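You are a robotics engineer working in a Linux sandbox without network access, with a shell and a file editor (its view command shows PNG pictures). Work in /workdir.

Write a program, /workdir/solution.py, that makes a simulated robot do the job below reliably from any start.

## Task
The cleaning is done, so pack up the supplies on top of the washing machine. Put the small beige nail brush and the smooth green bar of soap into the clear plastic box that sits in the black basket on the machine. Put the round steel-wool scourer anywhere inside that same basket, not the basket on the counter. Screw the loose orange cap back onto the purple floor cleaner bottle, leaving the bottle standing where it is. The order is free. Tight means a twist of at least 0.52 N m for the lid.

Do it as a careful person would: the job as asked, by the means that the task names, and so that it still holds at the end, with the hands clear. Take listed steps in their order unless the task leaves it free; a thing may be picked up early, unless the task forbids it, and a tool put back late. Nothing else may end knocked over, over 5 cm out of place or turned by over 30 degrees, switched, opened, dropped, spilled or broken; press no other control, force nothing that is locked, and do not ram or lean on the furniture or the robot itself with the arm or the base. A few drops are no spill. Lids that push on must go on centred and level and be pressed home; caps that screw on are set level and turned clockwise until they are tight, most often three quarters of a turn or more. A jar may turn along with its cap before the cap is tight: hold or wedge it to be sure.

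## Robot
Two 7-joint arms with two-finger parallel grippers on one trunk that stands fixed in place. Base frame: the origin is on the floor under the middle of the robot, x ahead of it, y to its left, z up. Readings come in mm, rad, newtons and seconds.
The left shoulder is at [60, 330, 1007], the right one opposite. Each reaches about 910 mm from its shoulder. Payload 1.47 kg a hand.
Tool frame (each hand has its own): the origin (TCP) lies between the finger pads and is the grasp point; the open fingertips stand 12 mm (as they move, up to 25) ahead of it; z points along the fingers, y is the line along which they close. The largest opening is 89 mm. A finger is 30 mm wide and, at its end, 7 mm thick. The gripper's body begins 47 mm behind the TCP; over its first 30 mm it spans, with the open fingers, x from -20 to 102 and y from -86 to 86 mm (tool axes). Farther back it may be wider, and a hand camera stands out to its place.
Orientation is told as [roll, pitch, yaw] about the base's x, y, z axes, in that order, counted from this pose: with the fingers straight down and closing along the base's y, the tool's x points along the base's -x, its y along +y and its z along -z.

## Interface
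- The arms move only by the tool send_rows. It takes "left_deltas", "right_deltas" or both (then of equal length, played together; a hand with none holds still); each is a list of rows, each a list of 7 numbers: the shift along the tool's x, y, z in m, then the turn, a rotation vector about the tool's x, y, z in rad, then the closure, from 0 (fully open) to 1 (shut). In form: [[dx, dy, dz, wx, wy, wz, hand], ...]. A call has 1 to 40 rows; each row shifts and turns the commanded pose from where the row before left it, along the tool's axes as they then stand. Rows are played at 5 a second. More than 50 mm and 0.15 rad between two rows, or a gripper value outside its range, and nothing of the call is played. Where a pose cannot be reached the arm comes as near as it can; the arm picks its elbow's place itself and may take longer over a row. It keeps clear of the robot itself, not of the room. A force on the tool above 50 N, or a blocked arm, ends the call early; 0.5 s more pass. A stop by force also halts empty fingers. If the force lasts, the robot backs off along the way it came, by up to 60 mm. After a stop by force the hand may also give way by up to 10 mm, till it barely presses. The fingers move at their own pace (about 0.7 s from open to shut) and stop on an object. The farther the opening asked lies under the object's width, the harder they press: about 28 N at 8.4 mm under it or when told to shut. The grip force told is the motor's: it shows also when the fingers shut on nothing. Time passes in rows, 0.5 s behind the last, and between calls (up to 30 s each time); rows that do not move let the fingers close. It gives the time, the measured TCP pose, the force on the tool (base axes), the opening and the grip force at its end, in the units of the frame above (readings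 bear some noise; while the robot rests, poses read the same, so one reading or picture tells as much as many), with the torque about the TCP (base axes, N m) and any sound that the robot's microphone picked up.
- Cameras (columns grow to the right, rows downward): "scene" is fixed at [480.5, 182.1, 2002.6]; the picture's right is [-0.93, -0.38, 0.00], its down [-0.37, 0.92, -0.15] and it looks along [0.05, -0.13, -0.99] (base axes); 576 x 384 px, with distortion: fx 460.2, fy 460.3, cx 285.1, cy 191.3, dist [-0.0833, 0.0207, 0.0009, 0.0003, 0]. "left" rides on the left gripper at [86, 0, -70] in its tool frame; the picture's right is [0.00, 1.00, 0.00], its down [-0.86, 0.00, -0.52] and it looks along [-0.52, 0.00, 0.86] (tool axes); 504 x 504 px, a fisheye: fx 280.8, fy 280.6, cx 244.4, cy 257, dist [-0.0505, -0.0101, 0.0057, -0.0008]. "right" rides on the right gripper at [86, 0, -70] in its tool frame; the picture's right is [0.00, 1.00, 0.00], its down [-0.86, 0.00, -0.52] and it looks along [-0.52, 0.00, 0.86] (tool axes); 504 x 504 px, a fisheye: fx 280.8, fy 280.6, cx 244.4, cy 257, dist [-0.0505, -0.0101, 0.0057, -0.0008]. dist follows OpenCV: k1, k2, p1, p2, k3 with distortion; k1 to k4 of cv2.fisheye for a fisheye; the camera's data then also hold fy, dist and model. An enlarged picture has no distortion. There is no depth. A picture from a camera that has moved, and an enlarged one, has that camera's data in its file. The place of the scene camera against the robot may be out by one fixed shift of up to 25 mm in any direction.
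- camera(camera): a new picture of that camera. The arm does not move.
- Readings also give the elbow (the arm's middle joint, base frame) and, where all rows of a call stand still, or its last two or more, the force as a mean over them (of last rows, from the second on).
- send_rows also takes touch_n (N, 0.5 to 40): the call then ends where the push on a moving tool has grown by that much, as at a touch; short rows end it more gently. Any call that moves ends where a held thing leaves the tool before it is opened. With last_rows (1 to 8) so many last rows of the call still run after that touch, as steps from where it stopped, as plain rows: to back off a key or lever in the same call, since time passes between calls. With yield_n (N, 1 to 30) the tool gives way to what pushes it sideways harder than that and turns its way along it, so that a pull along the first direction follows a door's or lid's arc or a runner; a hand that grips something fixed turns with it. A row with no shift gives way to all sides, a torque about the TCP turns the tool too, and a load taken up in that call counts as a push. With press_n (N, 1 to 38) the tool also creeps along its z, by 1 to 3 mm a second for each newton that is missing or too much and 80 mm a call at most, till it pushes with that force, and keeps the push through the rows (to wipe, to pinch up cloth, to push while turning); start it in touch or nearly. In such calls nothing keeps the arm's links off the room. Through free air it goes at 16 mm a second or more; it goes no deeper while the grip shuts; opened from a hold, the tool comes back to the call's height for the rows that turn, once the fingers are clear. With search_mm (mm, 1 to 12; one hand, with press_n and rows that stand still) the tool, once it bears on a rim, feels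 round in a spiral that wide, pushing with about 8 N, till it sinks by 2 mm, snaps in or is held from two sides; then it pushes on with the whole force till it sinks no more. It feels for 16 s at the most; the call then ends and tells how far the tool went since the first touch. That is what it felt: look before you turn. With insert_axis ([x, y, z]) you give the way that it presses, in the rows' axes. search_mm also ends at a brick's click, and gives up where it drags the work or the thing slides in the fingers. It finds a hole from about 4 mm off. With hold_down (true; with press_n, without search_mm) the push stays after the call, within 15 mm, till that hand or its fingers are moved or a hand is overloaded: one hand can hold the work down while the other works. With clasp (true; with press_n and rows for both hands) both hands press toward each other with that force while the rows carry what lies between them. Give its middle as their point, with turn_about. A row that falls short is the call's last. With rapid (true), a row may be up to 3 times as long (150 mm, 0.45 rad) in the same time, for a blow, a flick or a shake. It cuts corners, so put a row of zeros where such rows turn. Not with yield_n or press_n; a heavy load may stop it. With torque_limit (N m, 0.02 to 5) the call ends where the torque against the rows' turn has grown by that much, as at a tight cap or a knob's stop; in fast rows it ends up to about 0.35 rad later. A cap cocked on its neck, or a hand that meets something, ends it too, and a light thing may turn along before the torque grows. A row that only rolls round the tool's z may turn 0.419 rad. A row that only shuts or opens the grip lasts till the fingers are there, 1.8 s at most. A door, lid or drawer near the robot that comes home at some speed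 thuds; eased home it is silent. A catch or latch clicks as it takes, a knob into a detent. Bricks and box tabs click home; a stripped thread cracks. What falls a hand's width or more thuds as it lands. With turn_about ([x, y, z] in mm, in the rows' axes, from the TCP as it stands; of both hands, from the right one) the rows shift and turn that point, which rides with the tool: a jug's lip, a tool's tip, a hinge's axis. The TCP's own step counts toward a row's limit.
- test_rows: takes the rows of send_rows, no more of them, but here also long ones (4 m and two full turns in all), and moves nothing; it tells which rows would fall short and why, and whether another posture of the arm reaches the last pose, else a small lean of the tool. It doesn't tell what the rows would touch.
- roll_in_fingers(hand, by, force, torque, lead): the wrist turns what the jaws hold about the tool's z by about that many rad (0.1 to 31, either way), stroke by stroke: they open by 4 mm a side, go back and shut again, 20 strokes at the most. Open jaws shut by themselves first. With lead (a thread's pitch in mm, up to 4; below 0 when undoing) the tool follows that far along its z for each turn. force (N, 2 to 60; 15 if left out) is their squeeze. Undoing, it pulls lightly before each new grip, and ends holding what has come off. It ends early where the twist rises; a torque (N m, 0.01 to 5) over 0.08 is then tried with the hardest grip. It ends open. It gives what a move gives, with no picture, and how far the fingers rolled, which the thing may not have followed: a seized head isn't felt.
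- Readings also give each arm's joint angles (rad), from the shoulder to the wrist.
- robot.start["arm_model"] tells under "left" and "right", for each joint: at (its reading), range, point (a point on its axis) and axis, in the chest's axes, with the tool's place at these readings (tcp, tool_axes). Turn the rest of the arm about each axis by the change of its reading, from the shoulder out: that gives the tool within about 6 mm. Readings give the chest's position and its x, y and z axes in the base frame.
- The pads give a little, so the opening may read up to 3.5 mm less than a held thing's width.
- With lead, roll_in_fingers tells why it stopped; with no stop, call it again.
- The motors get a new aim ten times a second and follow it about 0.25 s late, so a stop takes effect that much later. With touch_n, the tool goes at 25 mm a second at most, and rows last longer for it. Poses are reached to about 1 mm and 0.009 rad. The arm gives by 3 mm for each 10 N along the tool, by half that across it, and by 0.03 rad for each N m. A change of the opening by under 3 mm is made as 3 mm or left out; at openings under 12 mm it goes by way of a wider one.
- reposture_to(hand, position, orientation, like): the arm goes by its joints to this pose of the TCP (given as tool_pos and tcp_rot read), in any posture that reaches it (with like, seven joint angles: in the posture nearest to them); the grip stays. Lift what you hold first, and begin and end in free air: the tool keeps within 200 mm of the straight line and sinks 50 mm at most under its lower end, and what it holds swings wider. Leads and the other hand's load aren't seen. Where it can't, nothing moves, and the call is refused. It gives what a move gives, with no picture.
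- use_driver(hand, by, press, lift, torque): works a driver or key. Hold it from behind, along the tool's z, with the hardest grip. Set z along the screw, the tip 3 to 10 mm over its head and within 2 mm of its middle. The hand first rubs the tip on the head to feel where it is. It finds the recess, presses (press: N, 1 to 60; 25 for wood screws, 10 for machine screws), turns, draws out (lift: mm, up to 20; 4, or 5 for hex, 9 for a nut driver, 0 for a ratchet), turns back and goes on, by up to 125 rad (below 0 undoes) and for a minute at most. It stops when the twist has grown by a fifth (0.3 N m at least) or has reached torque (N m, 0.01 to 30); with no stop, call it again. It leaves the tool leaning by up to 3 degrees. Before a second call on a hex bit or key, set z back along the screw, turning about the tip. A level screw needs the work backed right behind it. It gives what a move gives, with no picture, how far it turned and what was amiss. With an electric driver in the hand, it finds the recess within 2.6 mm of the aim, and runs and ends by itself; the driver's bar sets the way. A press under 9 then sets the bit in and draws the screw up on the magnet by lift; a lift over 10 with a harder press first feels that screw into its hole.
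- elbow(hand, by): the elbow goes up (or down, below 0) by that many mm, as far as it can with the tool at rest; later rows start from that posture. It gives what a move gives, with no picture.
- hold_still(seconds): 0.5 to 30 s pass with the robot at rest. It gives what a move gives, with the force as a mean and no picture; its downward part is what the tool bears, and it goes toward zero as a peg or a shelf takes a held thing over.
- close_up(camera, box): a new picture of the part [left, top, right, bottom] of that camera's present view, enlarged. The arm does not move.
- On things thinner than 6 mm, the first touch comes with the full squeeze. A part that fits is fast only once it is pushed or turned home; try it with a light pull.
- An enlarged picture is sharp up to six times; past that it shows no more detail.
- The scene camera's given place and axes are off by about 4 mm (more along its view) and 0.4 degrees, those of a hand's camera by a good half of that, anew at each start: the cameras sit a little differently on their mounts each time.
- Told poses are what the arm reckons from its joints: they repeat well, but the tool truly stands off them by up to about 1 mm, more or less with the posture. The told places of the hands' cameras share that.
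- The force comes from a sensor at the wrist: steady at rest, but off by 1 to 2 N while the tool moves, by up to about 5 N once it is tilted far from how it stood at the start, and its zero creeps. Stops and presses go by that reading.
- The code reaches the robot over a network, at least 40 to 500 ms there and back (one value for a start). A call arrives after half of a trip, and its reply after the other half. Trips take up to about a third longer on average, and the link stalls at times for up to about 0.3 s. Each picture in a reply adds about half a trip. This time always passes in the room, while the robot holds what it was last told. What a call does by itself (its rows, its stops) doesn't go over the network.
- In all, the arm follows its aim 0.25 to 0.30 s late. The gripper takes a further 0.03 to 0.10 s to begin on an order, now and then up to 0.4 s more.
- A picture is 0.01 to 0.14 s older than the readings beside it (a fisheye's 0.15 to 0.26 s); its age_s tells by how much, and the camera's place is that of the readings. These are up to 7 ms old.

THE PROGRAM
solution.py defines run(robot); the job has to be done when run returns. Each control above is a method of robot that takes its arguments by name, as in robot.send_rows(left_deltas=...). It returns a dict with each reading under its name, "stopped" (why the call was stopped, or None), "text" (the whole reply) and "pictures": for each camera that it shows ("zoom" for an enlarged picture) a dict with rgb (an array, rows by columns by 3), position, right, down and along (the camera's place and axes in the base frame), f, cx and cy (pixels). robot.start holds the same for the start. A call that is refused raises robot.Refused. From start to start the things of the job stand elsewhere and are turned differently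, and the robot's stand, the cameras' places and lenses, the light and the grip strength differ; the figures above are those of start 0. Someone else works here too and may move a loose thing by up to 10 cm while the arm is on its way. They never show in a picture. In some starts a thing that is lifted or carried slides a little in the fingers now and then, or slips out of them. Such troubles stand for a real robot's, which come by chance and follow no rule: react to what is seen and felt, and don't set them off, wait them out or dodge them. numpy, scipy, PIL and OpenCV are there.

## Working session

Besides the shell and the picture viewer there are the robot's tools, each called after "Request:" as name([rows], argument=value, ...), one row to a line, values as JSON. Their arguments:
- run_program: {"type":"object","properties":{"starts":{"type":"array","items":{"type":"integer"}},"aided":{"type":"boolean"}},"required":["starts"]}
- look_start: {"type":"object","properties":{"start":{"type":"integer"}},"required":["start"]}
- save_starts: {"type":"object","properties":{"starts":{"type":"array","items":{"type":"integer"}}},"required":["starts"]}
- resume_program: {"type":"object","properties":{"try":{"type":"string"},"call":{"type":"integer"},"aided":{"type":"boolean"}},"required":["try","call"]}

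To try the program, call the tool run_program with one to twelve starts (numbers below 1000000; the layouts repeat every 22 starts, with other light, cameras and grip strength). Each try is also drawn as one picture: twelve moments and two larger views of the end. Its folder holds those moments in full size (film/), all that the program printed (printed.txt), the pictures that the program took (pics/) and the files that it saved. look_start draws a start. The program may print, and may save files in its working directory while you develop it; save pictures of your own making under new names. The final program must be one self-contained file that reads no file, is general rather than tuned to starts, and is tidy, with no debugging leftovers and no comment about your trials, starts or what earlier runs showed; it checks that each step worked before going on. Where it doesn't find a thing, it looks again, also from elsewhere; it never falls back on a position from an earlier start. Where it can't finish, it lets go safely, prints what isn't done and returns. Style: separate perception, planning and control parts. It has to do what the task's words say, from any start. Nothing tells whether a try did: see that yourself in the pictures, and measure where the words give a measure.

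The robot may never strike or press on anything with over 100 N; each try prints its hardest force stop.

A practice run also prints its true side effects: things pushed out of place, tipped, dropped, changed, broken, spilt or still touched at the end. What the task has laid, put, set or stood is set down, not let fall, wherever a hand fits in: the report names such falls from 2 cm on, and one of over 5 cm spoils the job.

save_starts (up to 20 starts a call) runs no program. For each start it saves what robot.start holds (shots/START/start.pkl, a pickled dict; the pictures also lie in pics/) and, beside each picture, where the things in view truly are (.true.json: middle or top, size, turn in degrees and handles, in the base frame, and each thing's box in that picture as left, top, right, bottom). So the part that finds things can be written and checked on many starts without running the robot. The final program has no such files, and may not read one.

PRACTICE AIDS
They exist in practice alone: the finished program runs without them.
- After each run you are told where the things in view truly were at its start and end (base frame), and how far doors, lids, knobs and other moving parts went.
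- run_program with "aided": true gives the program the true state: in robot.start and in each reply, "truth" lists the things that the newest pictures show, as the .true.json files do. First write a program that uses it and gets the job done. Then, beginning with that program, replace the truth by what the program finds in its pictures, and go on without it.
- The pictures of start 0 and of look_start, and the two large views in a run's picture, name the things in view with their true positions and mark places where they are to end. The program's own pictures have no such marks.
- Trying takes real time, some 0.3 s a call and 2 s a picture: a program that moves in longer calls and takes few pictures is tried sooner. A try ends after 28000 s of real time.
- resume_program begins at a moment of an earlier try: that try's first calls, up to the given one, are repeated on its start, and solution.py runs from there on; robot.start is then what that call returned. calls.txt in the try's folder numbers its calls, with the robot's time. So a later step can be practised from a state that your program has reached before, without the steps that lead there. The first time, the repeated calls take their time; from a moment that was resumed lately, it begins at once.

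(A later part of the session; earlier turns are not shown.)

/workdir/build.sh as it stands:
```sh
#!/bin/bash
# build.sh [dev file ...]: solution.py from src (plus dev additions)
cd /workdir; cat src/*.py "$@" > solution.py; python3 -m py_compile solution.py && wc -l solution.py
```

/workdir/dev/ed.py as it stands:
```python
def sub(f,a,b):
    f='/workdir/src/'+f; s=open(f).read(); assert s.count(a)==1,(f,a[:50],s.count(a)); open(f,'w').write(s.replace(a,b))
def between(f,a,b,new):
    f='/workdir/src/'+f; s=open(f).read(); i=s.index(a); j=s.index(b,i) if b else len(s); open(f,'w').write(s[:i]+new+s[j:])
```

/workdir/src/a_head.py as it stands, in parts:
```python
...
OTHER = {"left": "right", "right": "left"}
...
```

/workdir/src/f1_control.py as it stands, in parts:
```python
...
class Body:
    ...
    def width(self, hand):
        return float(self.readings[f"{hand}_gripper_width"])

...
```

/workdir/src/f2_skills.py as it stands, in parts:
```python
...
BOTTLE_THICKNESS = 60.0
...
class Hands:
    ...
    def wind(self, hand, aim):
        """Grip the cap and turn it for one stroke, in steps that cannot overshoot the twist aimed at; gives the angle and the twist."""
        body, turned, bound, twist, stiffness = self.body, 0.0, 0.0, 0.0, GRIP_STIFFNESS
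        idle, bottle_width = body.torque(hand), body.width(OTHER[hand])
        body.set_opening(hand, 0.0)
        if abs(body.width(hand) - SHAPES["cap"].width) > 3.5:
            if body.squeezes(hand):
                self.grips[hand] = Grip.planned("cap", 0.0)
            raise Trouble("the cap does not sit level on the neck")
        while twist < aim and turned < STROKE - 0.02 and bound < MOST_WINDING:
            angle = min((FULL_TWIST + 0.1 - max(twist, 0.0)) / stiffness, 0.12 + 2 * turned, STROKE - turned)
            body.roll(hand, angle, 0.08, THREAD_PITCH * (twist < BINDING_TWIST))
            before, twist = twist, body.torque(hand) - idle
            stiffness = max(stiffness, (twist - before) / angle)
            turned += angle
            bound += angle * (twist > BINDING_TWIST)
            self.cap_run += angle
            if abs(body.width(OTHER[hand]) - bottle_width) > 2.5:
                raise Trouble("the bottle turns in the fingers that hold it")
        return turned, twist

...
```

```bash
cd /workdir && grep -n "HOLD_BOTTLE" runs/021_start127/log.txt | head; awk '/HOLD_BOTTLE/{f=1} f' runs/021_start127/log.txt | grep -v "fit_" | cut -c1-170 | head -90
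```

```text
39:HOLD_BOTTLE left
73:HOLD_BOTTLE left
HOLD_BOTTLE left
REST right
  #32 t34 repost l  [ 422.5   79.9 1208.4] w 39.2 28.4 F [-0.3, 0.7, 0.3] -0.02 
  #33 t36 repost l  [ 445.8  163.8 1169. ] w 39.2 28.6 F [-0.4, 0.5, 0.6] 0.0 
    find bottle by left #35 (452 161 124) err (1 2 4) tilt 0 z 974 
  #36 t37 send_r r  [ 195.2 -564.  1289.8] w 84.0 0.1 F [0.3, 0.3, 0.0] 0.0 
  #37 t40 repost r  [ 550.7 -311.5 1208.3] w 84.0 0.0 F [-0.3, 0.2, 0.1] -0.03 
  #38 t42 repost r  [ 483.9   82.2 1045. ] w 84.0 0.0 F [0.0, 0.5, 0.0] 0.03 
    find bottle by right #40 (450 162 109) err (-1 3 -11) tilt 0 z 974 
    check_bottle (451 161 115) err (0 2 -5) tilt 0 z 974 
  #43 t47 send_r r {'touch_n': 3} [ 453.   151.5 1004.6] w 84.0 0.1 F [0.0, 0.5, 0.0] 0.0 
  #44 t48 send_r r  [ 453.2  151.4 1004.6] w 68.1 0.5 F [0.2, 0.4, 0.2] -0.02 
  #45 t50 send_r r  [ 453.1  150.1 1005.1] w 64.4 24.8 F [-0.9, -1.7, 0.8] 0.02 
SEAT_CAP left
    aim_cap [450.5 160. ] 0 
  #49 t51 send_r l  [ 447.2  166.  1139.2] w 38.9 27.5 F [-0.5, 0.8, 0.4] 0.0 
  #50 t54 send_r l {'touch_n': 3} [ 447.2  165.4 1113.6] w 38.9 28.1 F [-0.8, 0.6, 0.7] -0.01 stopped in row 12 (left hand): TOUCH
  #51 t56 send_r l  [ 447.1  166.2 1113.6] w 58.5 0.0 F [-0.7, 0.6, 0.7] 0.01 
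  #52 t57 send_r l  [ 450.7  158.9 1110. ] w 58.5 0.1 F [0.1, -0.2, 0.0] -0.01 
TIGHTEN_CAP left
  #53 t59 send_r l  [ 450.8  158.9 1109.6] w 58.5 0.1 F [-0.2, 0.0, 0.0] 0.0 
  #54 t61 send_r l  [ 451.4  159.5 1109.9] w 39.2 27.4 F [0.5, 2.4, 0.2] -0.04 
  #55 t62 send_r l  [ 450.7  158.9 1109.7] w 39.2 27.4 F [1.2, 0.8, 0.0] 0.03 
!! Trouble: the bottle turns in the fingers that hold it
RECOVER
  #56 t64 hold_s r  [ 452.1  150.8 1005.5] w 59.9 24.9 F [-3.0, -0.8, 0.8] 0.02 
  #57 t66 send_r l  [ 450.4  159.  1109.9] w 58.5 0.1 F [-0.2, 0.1, 0.2] 0.0 
  #58 t69 send_r l  [ 451.4  158.8 1165.6] w 58.5 0.1 F [0.1, 0.1, -0.1] -0.01 
  #59 t71 send_r r  [ 453.1  150.7 1004.6] w 84.0 0.0 F [-0.1, 0.4, 0.2] -0.01 
  #60 t73 send_r r  [ 483.7   82.  1045.2] w 84.0 0.0 F [0.0, 0.5, 0.3] 0.02 
    find box by scene #61 (758 119 154) err (-1 -5 -0) tilt None z 858 
    find bottle by scene #62 NOT FOUND 
HOLD_BOTTLE left
REST right
  #63 t77 repost r  [ 426.1 -264.6 1352.7] w 84.0 0.0 F [0.0, 0.5, 0.1] -0.01 
  #64 t80 repost r  [ 195.7 -563.7 1290. ] w 84.0 0.1 F [0.4, 0.6, 0.1] 0.01 
  #65 t83 repost l  [ 451.6  161.3 1166. ] w 58.5 0.0 F [0.2, 0.0, 0.1] 0.0 
    find bottle by left #67 (452 162 111) err (2 3 1) tilt 0 z 974 
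  #68 t88 repost r  [ 387.8  -55.5 1269.1] w 84.0 0.0 F [0.1, 0.3, 0.1] 0.03 
  #69 t89 repost r  [456.6  72.9 979.4] w 84.0 0.1 F [-0.2, 0.4, 0.0] -0.01 
  #70 t90 repost r  [474.   71.9 960.1] w 84.0 0.0 F [0.0, 0.2, 0.1] 0.0 
    find bottle by right #72 (453 165 104) err (3 6 -6) tilt 0 z 974 
    check_bottle (452 162 111) err (2 3 1) tilt 0 z 974 
  #75 t95 send_r r {'touch_n': 3} [453.7 151.5 960. ] w 84.0 0.0 F [0.0, 0.2, 0.0] 0.01 
  #76 t96 send_r r  [453.9 151.4 960. ] w 68.1 0.0 F [-0.2, 0.2, 0.1] -0.03 
  #77 t98 send_r r  [453.3 151.6 960.2] w 61.0 27.2 F [-2.4, -0.3, 0.9] 0.02 
    cap_on_neck Place(x=np.float64(454.09617139493173), y=np.float64(162.92705021913474), yaw=np.float64(1.9451788329009596), z=1081.0) {'name': 'lid', 'centre': [452.0, 
  #80 t99 send_r l  [ 451.3  161.1 1166.5] w 58.5 0.1 F [-0.1, 0.1, 0.0] -0.01 
  #81 t100 send_r l  [ 454.2  163.4 1150.1] w 58.5 0.1 F [-0.3, 0.3, 0.4] -0.01 
  #82 t104 send_r l {'touch_n': 3} [ 453.4  163.2 1109.5] w 58.5 0.0 F [0.2, -0.2, 0.1] 0.0 
TIGHTEN_CAP left
  #83 t106 send_r l  [ 453.9  163.  1109.2] w 58.5 0.1 F [-0.1, -0.1, 0.4] -0.01 
  #84 t107 send_r l  [ 453.3  162.3 1110.3] w 39.6 28.0 F [0.5, -3.0, 1.6] 0.01 
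  #85 t108 send_r l  [ 453.5  162.1 1110.2] w 39.6 27.5 F [-0.3, -2.8, 1.6] 0.05 
  #86 t110 send_r l  [ 453.8  161.8 1109.7] w 39.6 27.8 F [-0.8, -3.0, 1.8] 0.02 
  #87 t111 send_r l  [ 453.5  161.9 1109.5] w 39.6 27.8 F [-0.6, -4.4, 0.2] 0.02 
  #88 t113 send_r l  [ 453.7  161.7 1109.3] w 39.6 27.7 F [-0.8, -4.5, 0.6] 0.01 
  #89 t115 send_r l  [ 453.5  161.4 1109.1] w 39.6 27.1 F [-1.2, -4.0, 0.5] 0.02 
  #90 t116 send_r l  [ 453.2  161.5 1108.9] w 39.6 28.1 F [-1.7, -4.2, 0.7] 0.04 
    wind 1.80 0.05 
  #91 t118 send_r l  [ 452.7  160.9 1109.1] w 57.7 0.0 F [-0.3, 0.0, 0.2] -0.01 
  #92 t122 send_r l  [ 454.1  163.  1109. ] w 57.7 0.0 F [-0.1, 0.1, 0.1] 0.0 
  #93 t123 send_r l  [ 453.4  162.2 1109.6] w 39.6 27.5 F [-0.2, -2.4, 0.2] 0.0 
  #94 t124 send_r l  [ 453.5  162.3 1109.6] w 39.6 27.2 F [-0.4, -3.0, 1.6] 0.03 
  #95 t126 send_r l  [ 453.6  162.2 1109.4] w 39.6 27.4 F [-0.8, -3.2, 0.4] 0.04 
  #96 t127 send_r l  [ 453.1  161.7 1109.1] w 39.6 27.9 F [-0.7, -4.2, 0.3] 0.02 
  #97 t129 send_r l  [ 452.9  161.6 1108.9] w 39.6 28.5 F [-1.5, -3.8, 0.6] 0.02 
  #98 t130 send_r l  [ 452.7  161.4 1108.6] w 39.6 28.0 F [-1.8, -4.0, 0.6] 0.03 
  #99 t132 send_r l  [ 452.4  161.8 1108.6] w 39.6 27.4 F [-2.5, -3.6, 0.3] 0.01 
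    wind 1.80 0.01 
  #100 t134 send_r l  [ 452.3  161.1 1108.4] w 57.7 0.1 F [-0.2, 0.1, 0.1] -0.01 
  #101 t137 send_r l  [ 453.9  163.4 1109. ] w 57.7 0.1 F [0.0, -0.3, 0.1] -0.01 
  #102 t139 send_r l  [ 453.6  161.5 1109.8] w 39.6 27.6 F [0.1, -3.1, 1.7] -0.01 
  #103 t140 send_r l  [ 454.   161.8 1109.8] w 39.6 27.8 F [-1.3, -3.2, 2.0] 0.03 
  #104 t141 send_r l  [ 453.8  161.9 1109.6] w 39.6 28.0 F [-0.5, -3.7, 1.6] 0.02 
  #105 t143 send_r l  [ 453.2  162.1 1109.5] w 39.6 28.3 F [-1.1, -3.5, 0.4] 0.39 
  #106 t144 send_r l  [ 453.2  161.9 1109.4] w 39.6 27.8 F [-1.2, -3.1, 1.0] 0.74 
    wind 0.99 0.75 
  #107 t145 send_r l  [ 453.5  163.  1109.2] w 58.5 0.1 F [-0.4, 0.0, 0.4] -0.01 
  #108 t146 send_r l  [ 453.6  163.  1109.2] w 58.5 0.0 F [0.0, 0.0, 0.3] -0.01 
!! The cap is screwed on with 0.75 N m.
  #109 t148 send_r l  [ 453.6  163.  1109.2] w 58.5 0.2 F [-0.2, 0.0, 0.3] -0.01 
  #110 t149 send_r l  [ 453.8  163.1 1164.6] w 58.5 0.0 F [-0.1, -0.4, 0.1] -0.01 
  #111 t151 send_r r  [454.1 151.3 959.8] w 83.6 0.1 F [-0.1, 0.4, -0.1] -0.01 
  #112 t153 send_r r  [473.6  71.6 960.7] w 83.6 0.1 F [0.2, 0.5, 0.3] 0.04 
    find box by scene #113 (758 119 154) err (-1 -5 -0) tilt None z 858 
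    find bottle by scene #114 NOT FOUND 
    plan_grip soap left -20 1.6s
REST right
  #115 t157 repost r  [483.8 -23.9 990.6] w 83.6 0.1 F [0.2, 0.4, 0.1] 0.04 
```

```bash
cd /workdir && ls runs/021_start129; awk '/HOLD_BOTTLE/{f=1} /PICK soap/{f=0} f' runs/021_start129/log.txt | grep -v "fit_" | cut -c1-150 | head -60; cat runs/021_start129/printed.txt
```

```text
calls.txt
film
film.png
log.txt
meta.pkl
moves.pkl
pics
printed.txt
solution.py
HOLD_BOTTLE left
REST right
  #28 t38 repost l  [ 458.4  163.1 1245.5] w 39.2 27.6 F [-0.1, -0.1, 0.0] 0.0 
  #29 t40 repost l  [ 447.2  188.8 1167.8] w 39.2 27.8 F [0.4, -0.1, -0.1] 0.0 
    find bottle by left #31 (443 188 -1) err (-1 -2 -1) tilt 2 z 975 
  #32 t42 send_r r  [ 195.  -563.3 1289.8] w 84.0 0.1 F [0.1, -0.1, -0.2] 0.01 
  #33 t44 repost r  [ 414.6 -377.9 1189.9] w 84.0 0.0 F [-0.1, 0.3, -0.1] 0.02 
  #34 t48 repost r  [ 309.6    8.7 1098. ] w 84.0 0.1 F [-0.3, -0.1, -0.6] 0.01 
  #35 t50 repost r  [ 356.4  171.7 1005.5] w 84.0 0.0 F [0.0, -0.3, -0.6] 0.04 
    find bottle by right #37 (450 189 1) err (6 -1 1) tilt 2 z 975 
    check_bottle (445 188 -1) err (1 -2 -1) tilt 2 z 975 
  #40 t56 send_r r {'touch_n': 3} [434.2 185.8 985.4] w 84.0 0.1 F [-0.2, 0.2, -0.5] -0.03 
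  #41 t58 send_r r  [433.7 186.3 984.8] w 68.0 0.0 F [-0.4, 0.4, -0.2] -0.01 
  #42 t60 send_r r  [432.6 186.2 984.7] w 60.8 26.8 F [-2.7, -0.1, 0.0] 0.06 
SEAT_CAP left
    aim_cap [439. 189.] 0 
  #46 t62 send_r l  [ 441.6  187.4 1138.1] w 39.2 27.6 F [0.2, -0.1, 0.0] 0.01 
  #47 t64 send_r l {'touch_n': 3} [ 441.9  187.  1131.7] w 39.2 28.4 F [0.5, -0.3, -0.1] 0.0 stopped in row 5 (left hand): TOUCH
  #48 t66 send_r l {'press_n': 8} [ 442.1  187.7 1115.6] w 39.2 27.3 F [0.4, -0.2, 0.1] -0.01 
  #49 t67 send_r l  [ 442.5  187.8 1114.7] w 58.0 0.0 F [0.3, -0.2, 0.2] 0.0 
  #50 t68 send_r l  [ 439.1  189.7 1110.4] w 58.0 0.2 F [-0.1, -0.1, 0.3] 0.01 
TIGHTEN_CAP left
  #51 t71 send_r l  [ 438.7  189.5 1110.7] w 58.0 0.2 F [0.1, -0.3, 0.3] 0.0 
  #52 t72 send_r l  [ 439.2  188.6 1110.9] w 39.2 28.0 F [0.4, -1.4, 3.0] 0.01 
  #53 t73 send_r l  [ 439.1  188.6 1110.8] w 39.2 27.6 F [1.7, -0.9, 2.4] 0.04 
  #54 t75 send_r l  [ 439.1  189.3 1110.5] w 39.2 27.6 F [0.3, -0.2, 0.4] 0.03 
  #55 t77 send_r l  [ 439.2  189.4 1110.2] w 39.2 27.9 F [0.4, 1.2, 0.1] 0.06 
  #56 t79 send_r l  [ 439.4  189.3 1110. ] w 39.2 27.5 F [3.5, 1.7, 0.2] 0.06 
  #57 t80 send_r l  [ 439.6  189.5 1109.8] w 39.2 26.9 F [4.1, 1.7, 0.2] 0.05 
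  #58 t82 send_r l  [ 439.9  189.6 1109.5] w 39.2 28.0 F [3.9, 1.4, 0.3] 0.06 
    wind 1.79 0.06 
  #59 t84 send_r l  [ 438.9  189.3 1110.1] w 58.0 0.1 F [0.0, 0.0, 0.0] 0.0 
  #60 t87 send_r l  [ 439.1  188.8 1110.3] w 58.0 0.1 F [-0.1, -0.4, 0.2] 0.0 
  #61 t88 send_r l  [ 439.   188.6 1110.7] w 39.2 28.0 F [0.3, -0.4, 0.2] 0.01 
  #62 t90 send_r l  [ 439.   189.  1110.7] w 39.2 28.0 F [0.6, -0.3, 0.1] 0.02 
  #63 t91 send_r l  [ 438.9  189.7 1110.4] w 39.2 28.3 F [0.2, 0.5, 0.3] 0.03 
  #64 t93 send_r l  [ 438.8  189.6 1110.1] w 39.2 28.2 F [1.1, 1.1, 0.0] 0.03 
  #65 t95 send_r l  [ 439.4  189.7 1109.9] w 39.2 27.5 F [1.8, 2.2, 0.1] 0.06 
  #66 t97 send_r l  [ 439.7  190.  1109.8] w 39.2 28.0 F [2.7, 2.3, 0.1] 0.07 
  #67 t98 send_r l  [ 439.9  189.8 1109.6] w 39.2 27.5 F [3.2, 2.2, 0.1] 0.05 
    wind 1.80 0.05 
  #68 t100 send_r l  [ 439.9  189.7 1109.6] w 58.0 0.0 F [-0.1, 0.1, 0.1] 0.01 
  #69 t104 send_r l  [ 438.3  189.4 1110.7] w 58.0 0.1 F [0.0, -0.1, 0.1] 0.0 
  #70 t106 send_r l  [ 438.4  188.7 1110.7] w 38.8 27.3 F [0.2, -0.5, 0.1] 0.0 
  #71 t107 send_r l  [ 438.6  189.1 1110.6] w 38.8 27.2 F [-0.3, -0.7, 0.1] 0.02 
  #72 t109 send_r l  [ 438.5  189.4 1110.4] w 38.8 28.0 F [0.7, 0.7, -0.1] 0.04 
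  #73 t111 send_r l  [ 438.3  189.9 1110.1] w 38.8 27.7 F [0.5, 0.1, 0.1] 0.38 
  #74 t112 send_r l  [ 438.4  189.5 1110. ] w 38.8 27.7 F [0.9, 1.1, 0.1] 0.78 
    wind 1.00 0.78 
  #75 t113 send_r l  [ 438.6  188.9 1110.4] w 58.0 0.0 F [-0.2, -0.1, 0.1] 0.0 
  #76 t114 send_r l  [ 438.5  188.8 1110.4] w 58.0 0.1 F [-0.1, -0.1, 0.0] 0.0 
!! The cap is screwed on with 0.78 N m.
  #77 t116 send_r l  [ 438.5  188.9 1110.4] w 58.0 0.1 F [0.0, 0.0, 0.1] 0.0 
  #78 t118 send_r l  [ 439.2  189.2 1164.9] w 58.0 0.1 F [0.0, -0.1, -0.3] 0.0 
  #79 t120 send_r r  [433.5 186.  984.4] w 84.0 0.1 F [-0.1, 0.2, -0.1] -0.03 
  #80 t122 send_r r  [ 355.9  171.5 1005.9] w 84.0 0.1 F [-0.5, 0.1, -0.6] -0.04 
    find box by scene #81 (770 92 170) err (-3 -5 0) tilt None z 858 
    find bottle by scene #81 NOT FOUND 
    plan_grip soap left -20 1.5s
REST right
The cap is screwed on with 0.78 N m.
All is packed, and the cap is tight.
calls 183 time 312.2
```

```bash
cd /workdir/dev && python3 - <<'E'
from ed import *
sub('f2_skills.py','if abs(body.width(OTHER[hand]) - bottle_width) > 2.5:','if body.width(OTHER[hand]) > max(bottle_width, BOTTLE_THICKNESS) + 2.5:')
E
cd /workdir && grep -n "bottle_width" src/f2_skills.py && ./build.sh dev/log.py
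```

```text
238:        idle, bottle_width = body.torque(hand), body.width(OTHER[hand])
252:            if body.width(OTHER[hand]) > max(bottle_width, BOTTLE_THICKNESS) + 2.5:
2082 solution.py
```

Request:
run_program(starts=[128,130,131,132,133,134,135,136,137,138,139,140], aided=true)

```text
start 128: the program ran to its end; ended at 288 s after 209 calls; force stops 0; side effects: none; picture: runs/022_start128/film.png
truly, at the start (base frame, mm): nail brush middle [790.0, -160.0, 867.0], turned 90.0 degrees; clear box top [790.0, 186.0, 858.0], turned 47.0 degrees; bar of soap middle [539.0, -161.0, 868.0], turned 92.0 degrees; steel scourer middle [504.0, -11.0, 867.0], turned 104.0 degrees; spare basket middle [806.0, 168.0, 923.0], turned 47.0 degrees; cleaner bottle middle [512.0, 271.0, 974.0], turned -94.0 degrees; checked cloth middle [593.0, -609.0, 933.0], its own corners [[598.0, -514.0, 861.0], [585.0, -708.0, 858.0], [611.0, -707.0, 894.0], [618.0, -504.0, 896.0]], 15% lying open; cleaning basket middle [715.0, -620.0, 923.0], turned -90.0 degrees
truly, at the end (base frame, mm): nail brush middle [769.0, 151.0, 875.0], turned 176.0 degrees; clear box top [791.0, 184.0, 858.0], turned 47.0 degrees; bar of soap middle [818.0, 222.0, 873.0], turned 166.0 degrees; steel scourer middle [812.0, 199.0, 902.0], turned -1.0 degrees; spare basket middle [806.0, 168.0, 923.0], turned 47.0 degrees; cleaner bottle middle [512.0, 271.0, 974.0], turned -94.0 degrees; lid middle [512.0, 271.0, 1090.0], turned -140.0 degrees; first louvre pane middle [275.0, 638.0, 1424.0], turned to 0.0 degrees (shut 0.0, open 55.0); second louvre pane middle [275.0, 638.0, 1492.0], turned to 0.0 degrees (shut 0.0, open 55.0); laundry soap block middle [422.0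, 681.0, 1382.0], turned 3.0 degrees
truly, parts that move: washer power button slides from 0 (shut) to 2 (open) mm: -0 at the start, -0 to -0 on the way, -0 at the end; washer start button slides from 0 (shut) to 2 (open) mm: -0 at the start, -0 to -0 on the way, -0 at the end; washing machine lid turns from 0 (shut) to 98 (open) degrees: -0 at the start, -0 to -0 on the way, -0 at the end; first louvre pane turns from 0 (shut) to 55 (open) degrees: 0 at the start, 0 to 0 on the way, 0 at the end; second louvre pane turns from 0 (shut) to 55 (open) degrees: 0 at the start, 0 to 0 on the way, 0 at the end; louvre lever turns from 0 (shut) to 55 (open) degrees: 0 at the start, 0 to 0 on the way, 0 at the end; washer water valve turns from 0 (shut) to 90 (open) degrees: -0 at the start, -0 to -0 on the way, -0 at the end
The cap is screwed on with 0.80 N m.
All is packed, and the cap is tight.
calls 208 time 287.9

start 130: the program ran to its end; ended at 331 s after 180 calls; force stops 0; side effects: none; picture: runs/022_start130/film.png
truly, at the start (base frame, mm): nail brush middle [740.0, -210.0, 867.0], turned 90.0 degrees; clear box top [787.0, 125.0, 858.0], turned -59.0 degrees; bar of soap middle [489.0, -211.0, 868.0], turned 92.0 degrees; steel scourer middle [452.0, -51.0, 867.0], turned -96.0 degrees; spare basket middle [766.0, 115.0, 923.0], turned -59.0 degrees; cleaner bottle middle [443.0, 206.0, 974.0], turned 87.0 degrees; washer power button middle [438.0, -102.0, 850.0], slid to -0.0 (shut 0.0, open 2.0); washer start button middle [457.0, -137.0, 850.0], slid to -0.0 (shut 0.0, open 2.0); lid middle [450.0, 60.0, 862.0], turned 0.0 degrees; first louvre pane middle [225.0, 588.0, 1424.0], turned to 0.0 degrees (shut 0.0, open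 55.0)
truly, at the end (base frame, mm): nail brush middle [805.0, 93.0, 875.0], turned -164.0 degrees; bar of soap middle [772.0, 161.0, 873.0], turned -134.0 degrees; steel scourer middle [779.0, 144.0, 903.0], turned -170.0 degrees; spare basket middle [766.0, 115.0, 923.0], turned -59.0 degrees; cleaner bottle middle [440.0, 206.0, 974.0], turned 89.0 degrees; lid middle [440.0, 206.0, 1090.0], turned 160.0 degrees; first louvre pane middle [225.0, 588.0, 1424.0], turned to 0.0 degrees (shut 0.0, open 55.0); laundry soap block middle [372.0, 631.0, 1382.0], turned 3.0 degrees; second louvre pane middle [225.0, 588.0, 1492.0], turned to 0.0 degrees (shut 0.0, open 55.0)
truly, parts that move: washer power button slides from 0 (shut) to 2 (open) mm: -0 at the start, -0 to -0 on the way, -0 at the end; washer start button slides from 0 (shut) to 2 (open) mm: -0 at the start, -0 to -0 on the way, -0 at the end; first louvre pane turns from 0 (shut) to 55 (open) degrees: 0 at the start, 0 to 0 on the way, 0 at the end; washing machine lid turns from 0 (shut) to 98 (open) degrees: -0 at the start, -0 to -0 on the way, -0 at the end; second louvre pane turns from 0 (shut) to 55 (open) degrees: 0 at the start, 0 to 0 on the way, 0 at the end; louvre lever turns from 0 (shut) to 55 (open) degrees: 0 at the start, 0 to 0 on the way, 0 at the end; fourth louvre pane turns from 0 (shut) to 55 (open) degrees: 0 at the start, 0 to 0 on the way, 0 at the end
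The cap is screwed on with 0.77 N m.
All is packed, and the cap is tight.
calls 180 time 330.7

start 131: the program ran to its end; ended at 285 s after 212 calls; force stops 0; side effects: none; picture: runs/022_start131/film.png
truly, at the start (base frame, mm): nail brush middle [446.0, -672.0, 867.0], turned 45.0 degrees; clear box top [693.0, -467.0, 858.0], turned 155.0 degrees; bar of soap middle [267.0, -495.0, 867.0], turned 47.0 degrees; steel scourer middle [366.0, -355.0, 867.0], turned 55.0 degrees; spare basket middle [705.0, -446.0, 923.0], turned 155.0 degrees; cleaner bottle middle [520.0, -179.0, 975.0], turned -45.0 degrees; lid middle [431.0, -276.0, 862.0], turned -45.0 degrees
truly, at the end (base frame, mm): nail brush middle [659.0, -452.0, 875.0], turned -160.0 degrees; clear box top [693.0, -467.0, 858.0], turned 155.0 degrees; bar of soap middle [728.0, -483.0, 873.0], turned 64.0 degrees; steel scourer middle [716.0, -480.0, 904.0], turned -68.0 degrees; spare basket middle [705.0, -446.0, 923.0], turned 155.0 degrees; cleaner bottle middle [518.0, -178.0, 974.0], turned -45.0 degrees; old coir scourer middle [537.0, 289.0, 1364.0]; first louvre pane middle [645.0, 257.0, 1424.0], turned to 0.0 degrees (shut 0.0, open 55.0)
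truly, parts that move: washer power button slides from 0 (shut) to 2 (open) mm: -0 at the start, -0 to -0 on the way, -0 at the end; washer start button slides from 0 (shut) to 2 (open) mm: -0 at the start, -0 to -0 on the way, -0 at the end; washing machine lid turns from 0 (shut) to 98 (open) degrees: -0 at the start, -0 to -0 on the way, -0 at the end; washer water valve turns from 0 (shut) to 90 (open) degrees: -0 at the start, -0 to -0 on the way, -0 at the end; first louvre pane turns from 0 (shut) to 55 (open) degrees: 0 at the start, 0 to 0 on the way, 0 at the end
The cap is screwed on with 0.88 N m.
Trouble: stopped (right hand): the held thing left the tool; the commanded pose is now the measured one
Trouble: stopped in row 8 (right hand): the held thing left the tool; the commanded pose is now the measured one
All is packed, and the cap is tight.
calls 212 time 285.3

start 132: the program ran to its end; ended at 242 s after 155 calls; force stops 0; side effects: none; picture: runs/022_start132/film.png
truly, at the start (base frame, mm): nail brush middle [690.0, -160.0, 867.0], turned 90.0 degrees; clear box top [668.0, 173.0, 858.0], turned 167.0 degrees; bar of soap middle [439.0, -161.0, 868.0], turned 92.0 degrees; steel scourer middle [397.0, -1.0, 867.0], turned 67.0 degrees; spare basket middle [676.0, 195.0, 923.0], turned 167.0 degrees; cleaner bottle middle [400.0, 200.0, 974.0], turned -89.0 degrees; washer power button middle [388.0, -52.0, 850.0], slid to -0.0 (shut 0.0, open 2.0); washer start button middle [407.0, -87.0, 850.0], slid to -0.0 (shut 0.0, open 2.0)
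truly, at the end (base frame, mm): nail brush middle [708.0, 162.0, 875.0], turned 106.0 degrees; bar of soap middle [632.0, 182.0, 873.0], turned 77.0 degrees; steel scourer middle [651.0, 179.0, 902.0], turned -126.0 degrees; spare basket middle [676.0, 195.0, 923.0], turned 167.0 degrees; cleaner bottle middle [397.0, 201.0, 974.0], turned -88.0 degrees; lid middle [397.0, 201.0, 1090.0], turned 159.0 degrees
truly, parts that move: washer power button slides from 0 (shut) to 2 (open) mm: -0 at the start, -0 to -0 on the way, -0 at the end; washer start button slides from 0 (shut) to 2 (open) mm: -0 at the start, -0 to -0 on the way, -0 at the end; washing machine lid turns from 0 (shut) to 98 (open) degrees: -0 at the start, -0 to -0 on the way, -0 at the end; first louvre pane turns from 0 (shut) to 55 (open) degrees: 0 at the start, 0 to 0 on the way, 0 at the end
The cap is screwed on with 0.83 N m.
All is packed, and the cap is tight.
calls 155 time 242.4

start 133: the program ran to its end; ended at 253 s after 160 calls; force stops 0; side effects: none; picture: runs/022_start133/film.png
truly, at the start (base frame, mm): nail brush middle [690.0, -210.0, 867.0], turned 90.0 degrees; clear box top [713.0, 96.0, 858.0], turned -143.0 degrees; bar of soap middle [439.0, -212.0, 867.0], turned 92.0 degrees; steel scourer middle [388.0, -30.0, 867.0], turned 33.0 degrees; spare basket middle [700.0, 116.0, 923.0], turned -143.0 degrees; cleaner bottle middle [394.0, 190.0, 975.0], turned 0.0 degrees; washer power button middle [388.0, -102.0, 850.0], slid to -0.0 (shut 0.0, open 2.0); lid middle [400.0, 60.0, 862.0], turned 0.0 degrees; washer start button middle [407.0, -137.0, 850.0], slid to -0.0 (shut 0.0, open 2.0); spare checked cloth middle [635.0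, 220.0, 933.0], its own corners [[716.0, 286.0, 861.0], [556.0, 165.0, 859.0], [568.0, 145.0, 894.0], [734.0, 261.0, 895.0]], 17% lying open
truly, at the end (base frame, mm): nail brush middle [744.0, 121.0, 875.0], turned 170.0 degrees; bar of soap middle [683.0, 75.0, 873.0], turned 129.0 degrees; steel scourer middle [695.0, 82.0, 903.0], turned 175.0 degrees; spare basket middle [700.0, 116.0, 923.0], turned -143.0 degrees; cleaner bottle middle [394.0, 188.0, 975.0], turned 8.0 degrees; lid middle [391.0, 188.0, 1090.0], turned -105.0 degrees; first louvre pane middle [175.0, 588.0, 1424.0], turned to 0.0 degrees (shut 0.0, open 55.0); old coir scourer middle [75.0, 534.0, 1364.0]
truly, parts that move: washer power button slides from 0 (shut) to 2 (open) mm: -0 at the start, -0 to -0 on the way, -0 at the end; washer start button slides from 0 (shut) to 2 (open) mm: -0 at the start, -0 to -0 on the way, -0 at the end; washing machine lid turns from 0 (shut) to 98 (open) degrees: -0 at the start, -0 to -0 on the way, -0 at the end; first louvre pane turns from 0 (shut) to 55 (open) degrees: 0 at the start, 0 to 0 on the way, 0 at the end; second louvre pane turns from 0 (shut) to 55 (open) degrees: 0 at the start, 0 to 0 on the way, 0 at the end; glass spray trigger turns from 0 (shut) to 20 (open) degrees: -0 at the start, -0 to -0 on the way, -0 at the end; washer water valve turns from 0 (shut) to 90 (open) degrees: -0 at the start, -0 to -0 on the way, -0 at the end
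The cap is screwed on with 0.80 N m.
All is packed, and the cap is tight.
calls 160 time 252.7

start 134: the program ran to its end; ended at 295 s after 169 calls; force stops 0; side effects: none; picture: runs/022_start134/film.png
truly, at the start (base frame, mm): nail brush middle [740.0, -210.0, 867.0], turned 90.0 degrees; clear box top [756.0, 128.0, 858.0], turned -38.0 degrees; bar of soap middle [489.0, -211.0, 868.0], turned 92.0 degrees; steel scourer middle [460.0, -33.0, 867.0], turned 0.0 degrees; spare basket middle [740.0, 110.0, 923.0], turned -38.0 degrees; cleaner bottle middle [452.0, 157.0, 974.0], turned -95.0 degrees; washer power button middle [438.0, -102.0, 850.0], slid to -0.0 (shut 0.0, open 2.0); washer start button middle [457.0, -137.0, 850.0], slid to -0.0 (shut 0.0, open 2.0); lid middle [450.0, 60.0, 862.0], turned 0.0 degrees
truly, at the end (base frame, mm): nail brush middle [783.0, 105.0, 875.0], turned -128.0 degrees; bar of soap middle [725.0, 153.0, 873.0], turned -129.0 degrees; steel scourer middle [746.0, 136.0, 901.0], turned 12.0 degrees; spare basket middle [740.0, 110.0, 923.0], turned -38.0 degrees; cleaner bottle middle [452.0, 156.0, 974.0], turned -95.0 degrees; lid middle [452.0, 156.0, 1090.0], turned 140.0 degrees; first louvre pane middle [225.0, 588.0, 1424.0], turned to 0.0 degrees (shut 0.0, open 55.0); second louvre pane middle [225.0, 588.0, 1492.0], turned to 0.0 degrees (shut 0.0, open 55.0)
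truly, parts that move: washer power button slides from 0 (shut) to 2 (open) mm: -0 at the start, -0 to -0 on the way, -0 at the end; washer start button slides from 0 (shut) to 2 (open) mm: -0 at the start, -0 to -0 on the way, -0 at the end; washing machine lid turns from 0 (shut) to 98 (open) degrees: -0 at the start, -0 to -0 on the way, -0 at the end; first louvre pane turns from 0 (shut) to 55 (open) degrees: 0 at the start, 0 to 0 on the way, 0 at the end; second louvre pane turns from 0 (shut) to 55 (open) degrees: 0 at the start, 0 to 0 on the way, 0 at the end; glass spray trigger turns from 0 (shut) to 20 (open) degrees: -0 at the start, -0 to -0 on the way, -0 at the end
The cap is screwed on with 0.79 N m.
All is packed, and the cap is tight.
calls 169 time 294.5

start 135: the program ran to its end; ended at 252 s after 176 calls; force stops 0; side effects: none; picture: runs/022_start135/film.png
truly, at the start (base frame, mm): nail brush middle [690.0, -210.0, 867.0], turned 90.0 degrees; clear box top [716.0, 118.0, 858.0], turned -66.0 degrees; bar of soap middle [439.0, -211.0, 868.0], turned 92.0 degrees; steel scourer middle [392.0, -47.0, 867.0], turned -151.0 degrees; spare basket middle [693.0, 110.0, 923.0], turned -66.0 degrees; cleaner bottle middle [409.0, 175.0, 974.0], turned -112.0 degrees; lid middle [400.0, 60.0, 862.0], turned 0.0 degrees; washer power button middle [388.0, -102.0, 850.0], slid to -0.0 (shut 0.0, open 2.0); washer start button middle [407.0, -137.0, 850.0], slid to -0.0 (shut 0.0, open 2.0); spare checked cloth middle [577.0, 71.0, 933.0], its own corners [[532.0, 165.0, 861.0], [613.0, -18.0, 859.0], [635.0, -12.0, 893.0], [560.0, 177.0, 895.0]], 16% lying open
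truly, at the end (base frame, mm): nail brush middle [732.0, 89.0, 875.0], turned 159.0 degrees; clear box top [715.0, 118.0, 858.0], turned -66.0 degrees; bar of soap middle [703.0, 164.0, 873.0], turned -140.0 degrees; steel scourer middle [703.0, 142.0, 908.0], turned 129.0 degrees; spare basket middle [693.0, 110.0, 923.0], turned -66.0 degrees; cleaner bottle middle [409.0, 175.0, 974.0], turned -112.0 degrees; lid middle [409.0, 175.0, 1090.0], turned 160.0 degrees
truly, parts that move: washer power button slides from 0 (shut) to 2 (open) mm: -0 at the start, -0 to -0 on the way, -0 at the end; washer start button slides from 0 (shut) to 2 (open) mm: -0 at the start, -0 to -0 on the way, -0 at the end; washing machine lid turns from 0 (shut) to 98 (open) degrees: -0 at the start, -0 to -0 on the way, -0 at the end; first louvre pane turns from 0 (shut) to 55 (open) degrees: 0 at the start, 0 to 0 on the way, 0 at the end; second louvre pane turns from 0 (shut) to 55 (open) degrees: 0 at the start, 0 to 0 on the way, 0 at the end; louvre lever turns from 0 (shut) to 55 (open) degrees: 0 at the start, 0 to 0 on the way, 0 at the end
The cap is screwed on with 0.78 N m.
All is packed, and the cap is tight.
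calls 176 time 252.3

start 136: the program ran to its end; ended at 298 s after 161 calls; force stops 0; side effects: none; picture: runs/022_start136/film.png
truly, at the start (base frame, mm): nail brush middle [690.0, -210.0, 867.0], turned 90.0 degrees; clear box top [723.0, 179.0, 858.0], turned -153.0 degrees; bar of soap middle [439.0, -211.0, 868.0], turned 92.0 degrees; steel scourer middle [395.0, -39.0, 867.0], turned 177.0 degrees; spare basket middle [714.0, 201.0, 923.0], turned -153.0 degrees; cleaner bottle middle [396.0, 153.0, 974.0], turned 106.0 degrees; lid middle [400.0, 60.0, 862.0], turned 0.0 degrees; washer power button middle [388.0, -102.0, 850.0], slid to -0.0 (shut 0.0, open 2.0); washer start button middle [407.0, -137.0, 850.0], slid to -0.0 (shut 0.0, open 2.0)
truly, at the end (base frame, mm): nail brush middle [749.0, 191.0, 875.0], turned 117.0 degrees; bar of soap middle [688.0, 163.0, 873.0], turned 118.0 degrees; steel scourer middle [707.0, 166.0, 903.0], turned -33.0 degrees; spare basket middle [714.0, 201.0, 923.0], turned -153.0 degrees; cleaner bottle middle [395.0, 152.0, 974.0], turned 107.0 degrees; lid middle [395.0, 152.0, 1090.0], turned 130.0 degrees; laundry soap block middle [322.0, 631.0, 1382.0], turned 3.0 degrees; first louvre pane middle [175.0, 588.0, 1424.0], turned to 0.0 degrees (shut 0.0, open 55.0); old coir scourer middle [75.0, 534.0, 1364.0]; second louvre pane middle [175.0, 588.0, 1492.0], turned to 0.0 degrees (shut 0.0, open 55.0); louvre lever middle [166.0, 587.0, 1559.0], turned to 0.0 degrees (shut 0.0, open 55.0)
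truly, parts that move: washer power button slides from 0 (shut) to 2 (open) mm: -0 at the start, -0 to -0 on the way, -0 at the end; washer start button slides from 0 (shut) to 2 (open) mm: -0 at the start, -0 to -0 on the way, -0 at the end; washing machine lid turns from 0 (shut) to 98 (open) degrees: -0 at the start, -0 to -0 on the way, -0 at the end; first louvre pane turns from 0 (shut) to 55 (open) degrees: 0 at the start, 0 to 0 on the way, 0 at the end; second louvre pane turns from 0 (shut) to 55 (open) degrees: 0 at the start, 0 to 0 on the way, 0 at the end; louvre lever turns from 0 (shut) to 55 (open) degrees: 0 at the start, 0 to 0 on the way, 0 at the end
The cap is screwed on with 0.81 N m.
All is packed, and the cap is tight.
calls 161 time 297.4

start 137: the program ran to its end; ended at 294 s after 187 calls; force stops 1, the hardest at 50 N; side effects: none; picture: runs/022_start137/film.png
truly, at the start (base frame, mm): nail brush middle [790.0, -210.0, 867.0], turned 90.0 degrees; clear box top [764.0, 133.0, 858.0], turned 97.0 degrees; bar of soap middle [539.0, -211.0, 868.0], turned 92.0 degrees; steel scourer middle [496.0, -23.0, 867.0], turned 70.0 degrees; spare basket middle [788.0, 134.0, 923.0], turned 96.0 degrees; cleaner bottle middle [505.0, 158.0, 974.0], turned 82.0 degrees; lid middle [500.0, 60.0, 862.0], turned 0.0 degrees; washer power button middle [488.0, -102.0, 850.0], slid to -0.0 (shut 0.0, open 2.0); washer start button middle [507.0, -137.0, 850.0], slid to -0.0 (shut 0.0, open 2.0)
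truly, at the end (base frame, mm): nail brush middle [768.0, 96.0, 875.0], turned 156.0 degrees; bar of soap middle [765.0, 175.0, 873.0], turned -143.0 degrees; steel scourer middle [763.0, 156.0, 903.0], turned -1.0 degrees; spare basket middle [788.0, 134.0, 923.0], turned 96.0 degrees; cleaner bottle middle [505.0, 157.0, 974.0], turned 81.0 degrees; first louvre pane middle [275.0, 588.0, 1424.0], turned to 0.0 degrees (shut 0.0, open 55.0); lid middle [505.0, 157.0, 1090.0], turned 85.0 degrees; laundry soap block middle [422.0, 631.0, 1382.0], turned 3.0 degrees; second louvre pane middle [275.0, 588.0, 1492.0], turned to 0.0 degrees (shut 0.0, open 55.0); louvre lever middle [266.0, 587.0, 1559.0], turned to 0.0 degrees (shut 0.0, open 55.0)
truly, parts that move: washer power button slides from 0 (shut) to 2 (open) mm: -0 at the start, -0 to -0 on the way, -0 at the end; washer start button slides from 0 (shut) to 2 (open) mm: -0 at the start, -0 to -0 on the way, -0 at the end; washing machine lid turns from 0 (shut) to 98 (open) degrees: -0 at the start, -0 to -0 on the way, -0 at the end; first louvre pane turns from 0 (shut) to 55 (open) degrees: 0 at the start, 0 to 0 on the way, 0 at the end; second louvre pane turns from 0 (shut) to 55 (open) degrees: 0 at the start, 0 to 0 on the way, 0 at the end; louvre lever turns from 0 (shut) to 55 (open) degrees: 0 at the start, 0 to 0 on the way, 0 at the end
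The cap is screwed on with 0.81 N m.
All is packed, and the cap is tight.
calls 187 time 294.4

start 138: the program ran to its end; ended at 317 s after 182 calls; force stops 0; side effects: none; picture: runs/022_start138/film.png
truly, at the start (base frame, mm): nail brush middle [740.0, -210.0, 867.0], turned 90.0 degrees; clear box top [761.0, 117.0, 858.0], turned 177.0 degrees; bar of soap middle [489.0, -211.0, 868.0], turned 92.0 degrees; steel scourer middle [451.0, -44.0, 867.0], turned -179.0 degrees; spare basket middle [764.0, 141.0, 923.0], turned 177.0 degrees; cleaner bottle middle [448.0, 151.0, 974.0], turned -71.0 degrees; washer power button middle [438.0, -102.0, 850.0], slid to -0.0 (shut 0.0, open 2.0); washer start button middle [457.0, -137.0, 850.0], slid to -0.0 (shut 0.0, open 2.0)
truly, at the end (base frame, mm): nail brush middle [722.0, 119.0, 875.0], turned 130.0 degrees; clear box top [761.0, 117.0, 858.0], turned 177.0 degrees; bar of soap middle [804.0, 114.0, 873.0], turned 118.0 degrees; steel scourer middle [786.0, 114.0, 903.0], turned -50.0 degrees; spare basket middle [764.0, 141.0, 923.0], turned 177.0 degrees; cleaner bottle middle [450.0, 152.0, 974.0], turned -81.0 degrees; lid middle [450.0, 152.0, 1090.0], turned 123.0 degrees; first louvre pane middle [225.0, 588.0, 1424.0], turned to 0.0 degrees (shut 0.0, open 55.0); second louvre pane middle [225.0, 588.0, 1492.0], turned to 0.0 degrees (shut 0.0, open 55.0)
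truly, parts that move: washer power button slides from 0 (shut) to 2 (open) mm: -0 at the start, -0 to -0 on the way, -0 at the end; washer start button slides from 0 (shut) to 2 (open) mm: -0 at the start, -0 to -0 on the way, -0 at the end; washing machine lid turns from 0 (shut) to 98 (open) degrees: -0 at the start, -0 to -0 on the way, -0 at the end; first louvre pane turns from 0 (shut) to 55 (open) degrees: 0 at the start, 0 to 0 on the way, 0 at the end; second louvre pane turns from 0 (shut) to 55 (open) degrees: 0 at the start, 0 to 0 on the way, 0 at the end
The cap is screwed on with 0.75 N m.
All is packed, and the cap is tight.
calls 182 time 317.3

start 139: the program ran to its end; ended at 289 s after 275 calls; force stops 0; side effects: none; picture: runs/022_start139/film.png
truly, at the start (base frame, mm): nail brush middle [690.0, -210.0, 867.0], turned 90.0 degrees; clear box top [667.0, 106.0, 858.0], turned 139.0 degrees; bar of soap middle [439.0, -211.0, 868.0], turned 92.0 degrees; steel scourer middle [400.0, -31.0, 867.0], turned -40.0 degrees; spare basket middle [684.0, 122.0, 923.0], turned 138.0 degrees; cleaner bottle middle [406.0, 219.0, 974.0], turned 108.0 degrees; washer start button middle [407.0, -137.0, 850.0], slid to -0.0 (shut 0.0, open 2.0); washer power button middle [388.0, -102.0, 850.0], slid to -0.0 (shut 0.0, open 2.0)
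truly, at the end (base frame, mm): nail brush middle [646.0, 122.0, 875.0], turned 64.0 degrees; clear box top [666.0, 106.0, 858.0], turned 138.0 degrees; bar of soap middle [697.0, 79.0, 873.0], turned -131.0 degrees; steel scourer middle [682.0, 87.0, 905.0], turned 156.0 degrees; spare basket middle [684.0, 122.0, 923.0], turned 139.0 degrees; cleaner bottle middle [406.0, 219.0, 974.0], turned 108.0 degrees
truly, parts that move: washer start button slides from 0 (shut) to 2 (open) mm: -0 at the start, -0 to -0 on the way, -0 at the end; washer power button slides from 0 (shut) to 2 (open) mm: -0 at the start, -0 to -0 on the way, -0 at the end; washing machine lid turns from 0 (shut) to 98 (open) degrees: -0 at the start, -0 to -0 on the way, -0 at the end; first louvre pane turns from 0 (shut) to 55 (open) degrees: 0 at the start, 0 to 0 on the way, 0 at the end
Trouble: the cap is no longer there
Trouble: stopped in row 6 (left hand): the held thing left the tool; the commanded pose is now the measured one
Trouble: the cap is no longer there
Not done: the cap is not screwed tight on the bottle
calls 275 time 289.1

start 140: the program ran to its end; ended at 353 s after 201 calls; force stops 0; side effects: none; picture: runs/022_start140/film.png
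truly, at the start (base frame, mm): nail brush middle [790.0, -210.0, 867.0], turned 90.0 degrees; clear box top [780.0, 249.0, 858.0], turned 74.0 degrees; bar of soap middle [539.0, -211.0, 867.0], turned 92.0 degrees; steel scourer middle [503.0, -51.0, 867.0], turned -144.0 degrees; spare basket middle [802.0, 240.0, 923.0], turned 74.0 degrees; cleaner bottle middle [494.0, 190.0, 975.0], turned 0.0 degrees; old coir scourer middle [175.0, 534.0, 1364.0]; first louvre pane middle [275.0, 588.0, 1424.0], turned to 0.0 degrees (shut 0.0, open 55.0)
truly, at the end (base frame, mm): nail brush middle [790.0, 287.0, 875.0], turned -166.0 degrees; bar of soap middle [774.0, 208.0, 873.0], turned 133.0 degrees; steel scourer middle [786.0, 234.0, 901.0], turned 123.0 degrees; spare basket middle [802.0, 240.0, 923.0], turned 74.0 degrees; cleaner bottle middle [494.0, 191.0, 974.0], turned 0.0 degrees; old coir scourer middle [175.0, 534.0, 1364.0]; lid middle [494.0, 191.0, 1090.0], turned 146.0 degrees; first louvre pane middle [275.0, 588.0, 1424.0], turned to 0.0 degrees (shut 0.0, open 55.0); laundry soap block middle [422.0, 631.0, 1382.0], turned 3.0 degrees; second louvre pane middle [275.0, 588.0, 1492.0], turned to 0.0 degrees (shut 0.0, open 55.0); louvre lever middle [266.0, 587.0, 1559.0], turned to 0.0 degrees (shut 0.0, open 55.0)
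truly, parts that move: first louvre pane turns from 0 (shut) to 55 (open) degrees: 0 at the start, 0 to 0 on the way, 0 at the end; washer power button slides from 0 (shut) to 2 (open) mm: -0 at the start, -0 to -0 on the way, -0 at the end; washer start button slides from 0 (shut) to 2 (open) mm: -0 at the start, -0 to -0 on the way, -0 at the end; washing machine lid turns from 0 (shut) to 98 (open) degrees: -0 at the start, -0 to -0 on the way, -0 at the end; second louvre pane turns from 0 (shut) to 55 (open) degrees: 0 at the start, 0 to 0 on the way, 0 at the end; louvre lever turns from 0 (shut) to 55 (open) degrees: 0 at the start, 0 to 0 on the way, 0 at the end; washer water valve turns from 0 (shut) to 90 (open) degrees: -0 at the start, -0 to -0 on the way, -0 at the end
The cap is screwed on with 0.75 N m.
All is packed, and the cap is tight.
calls 201 time 352.6
```

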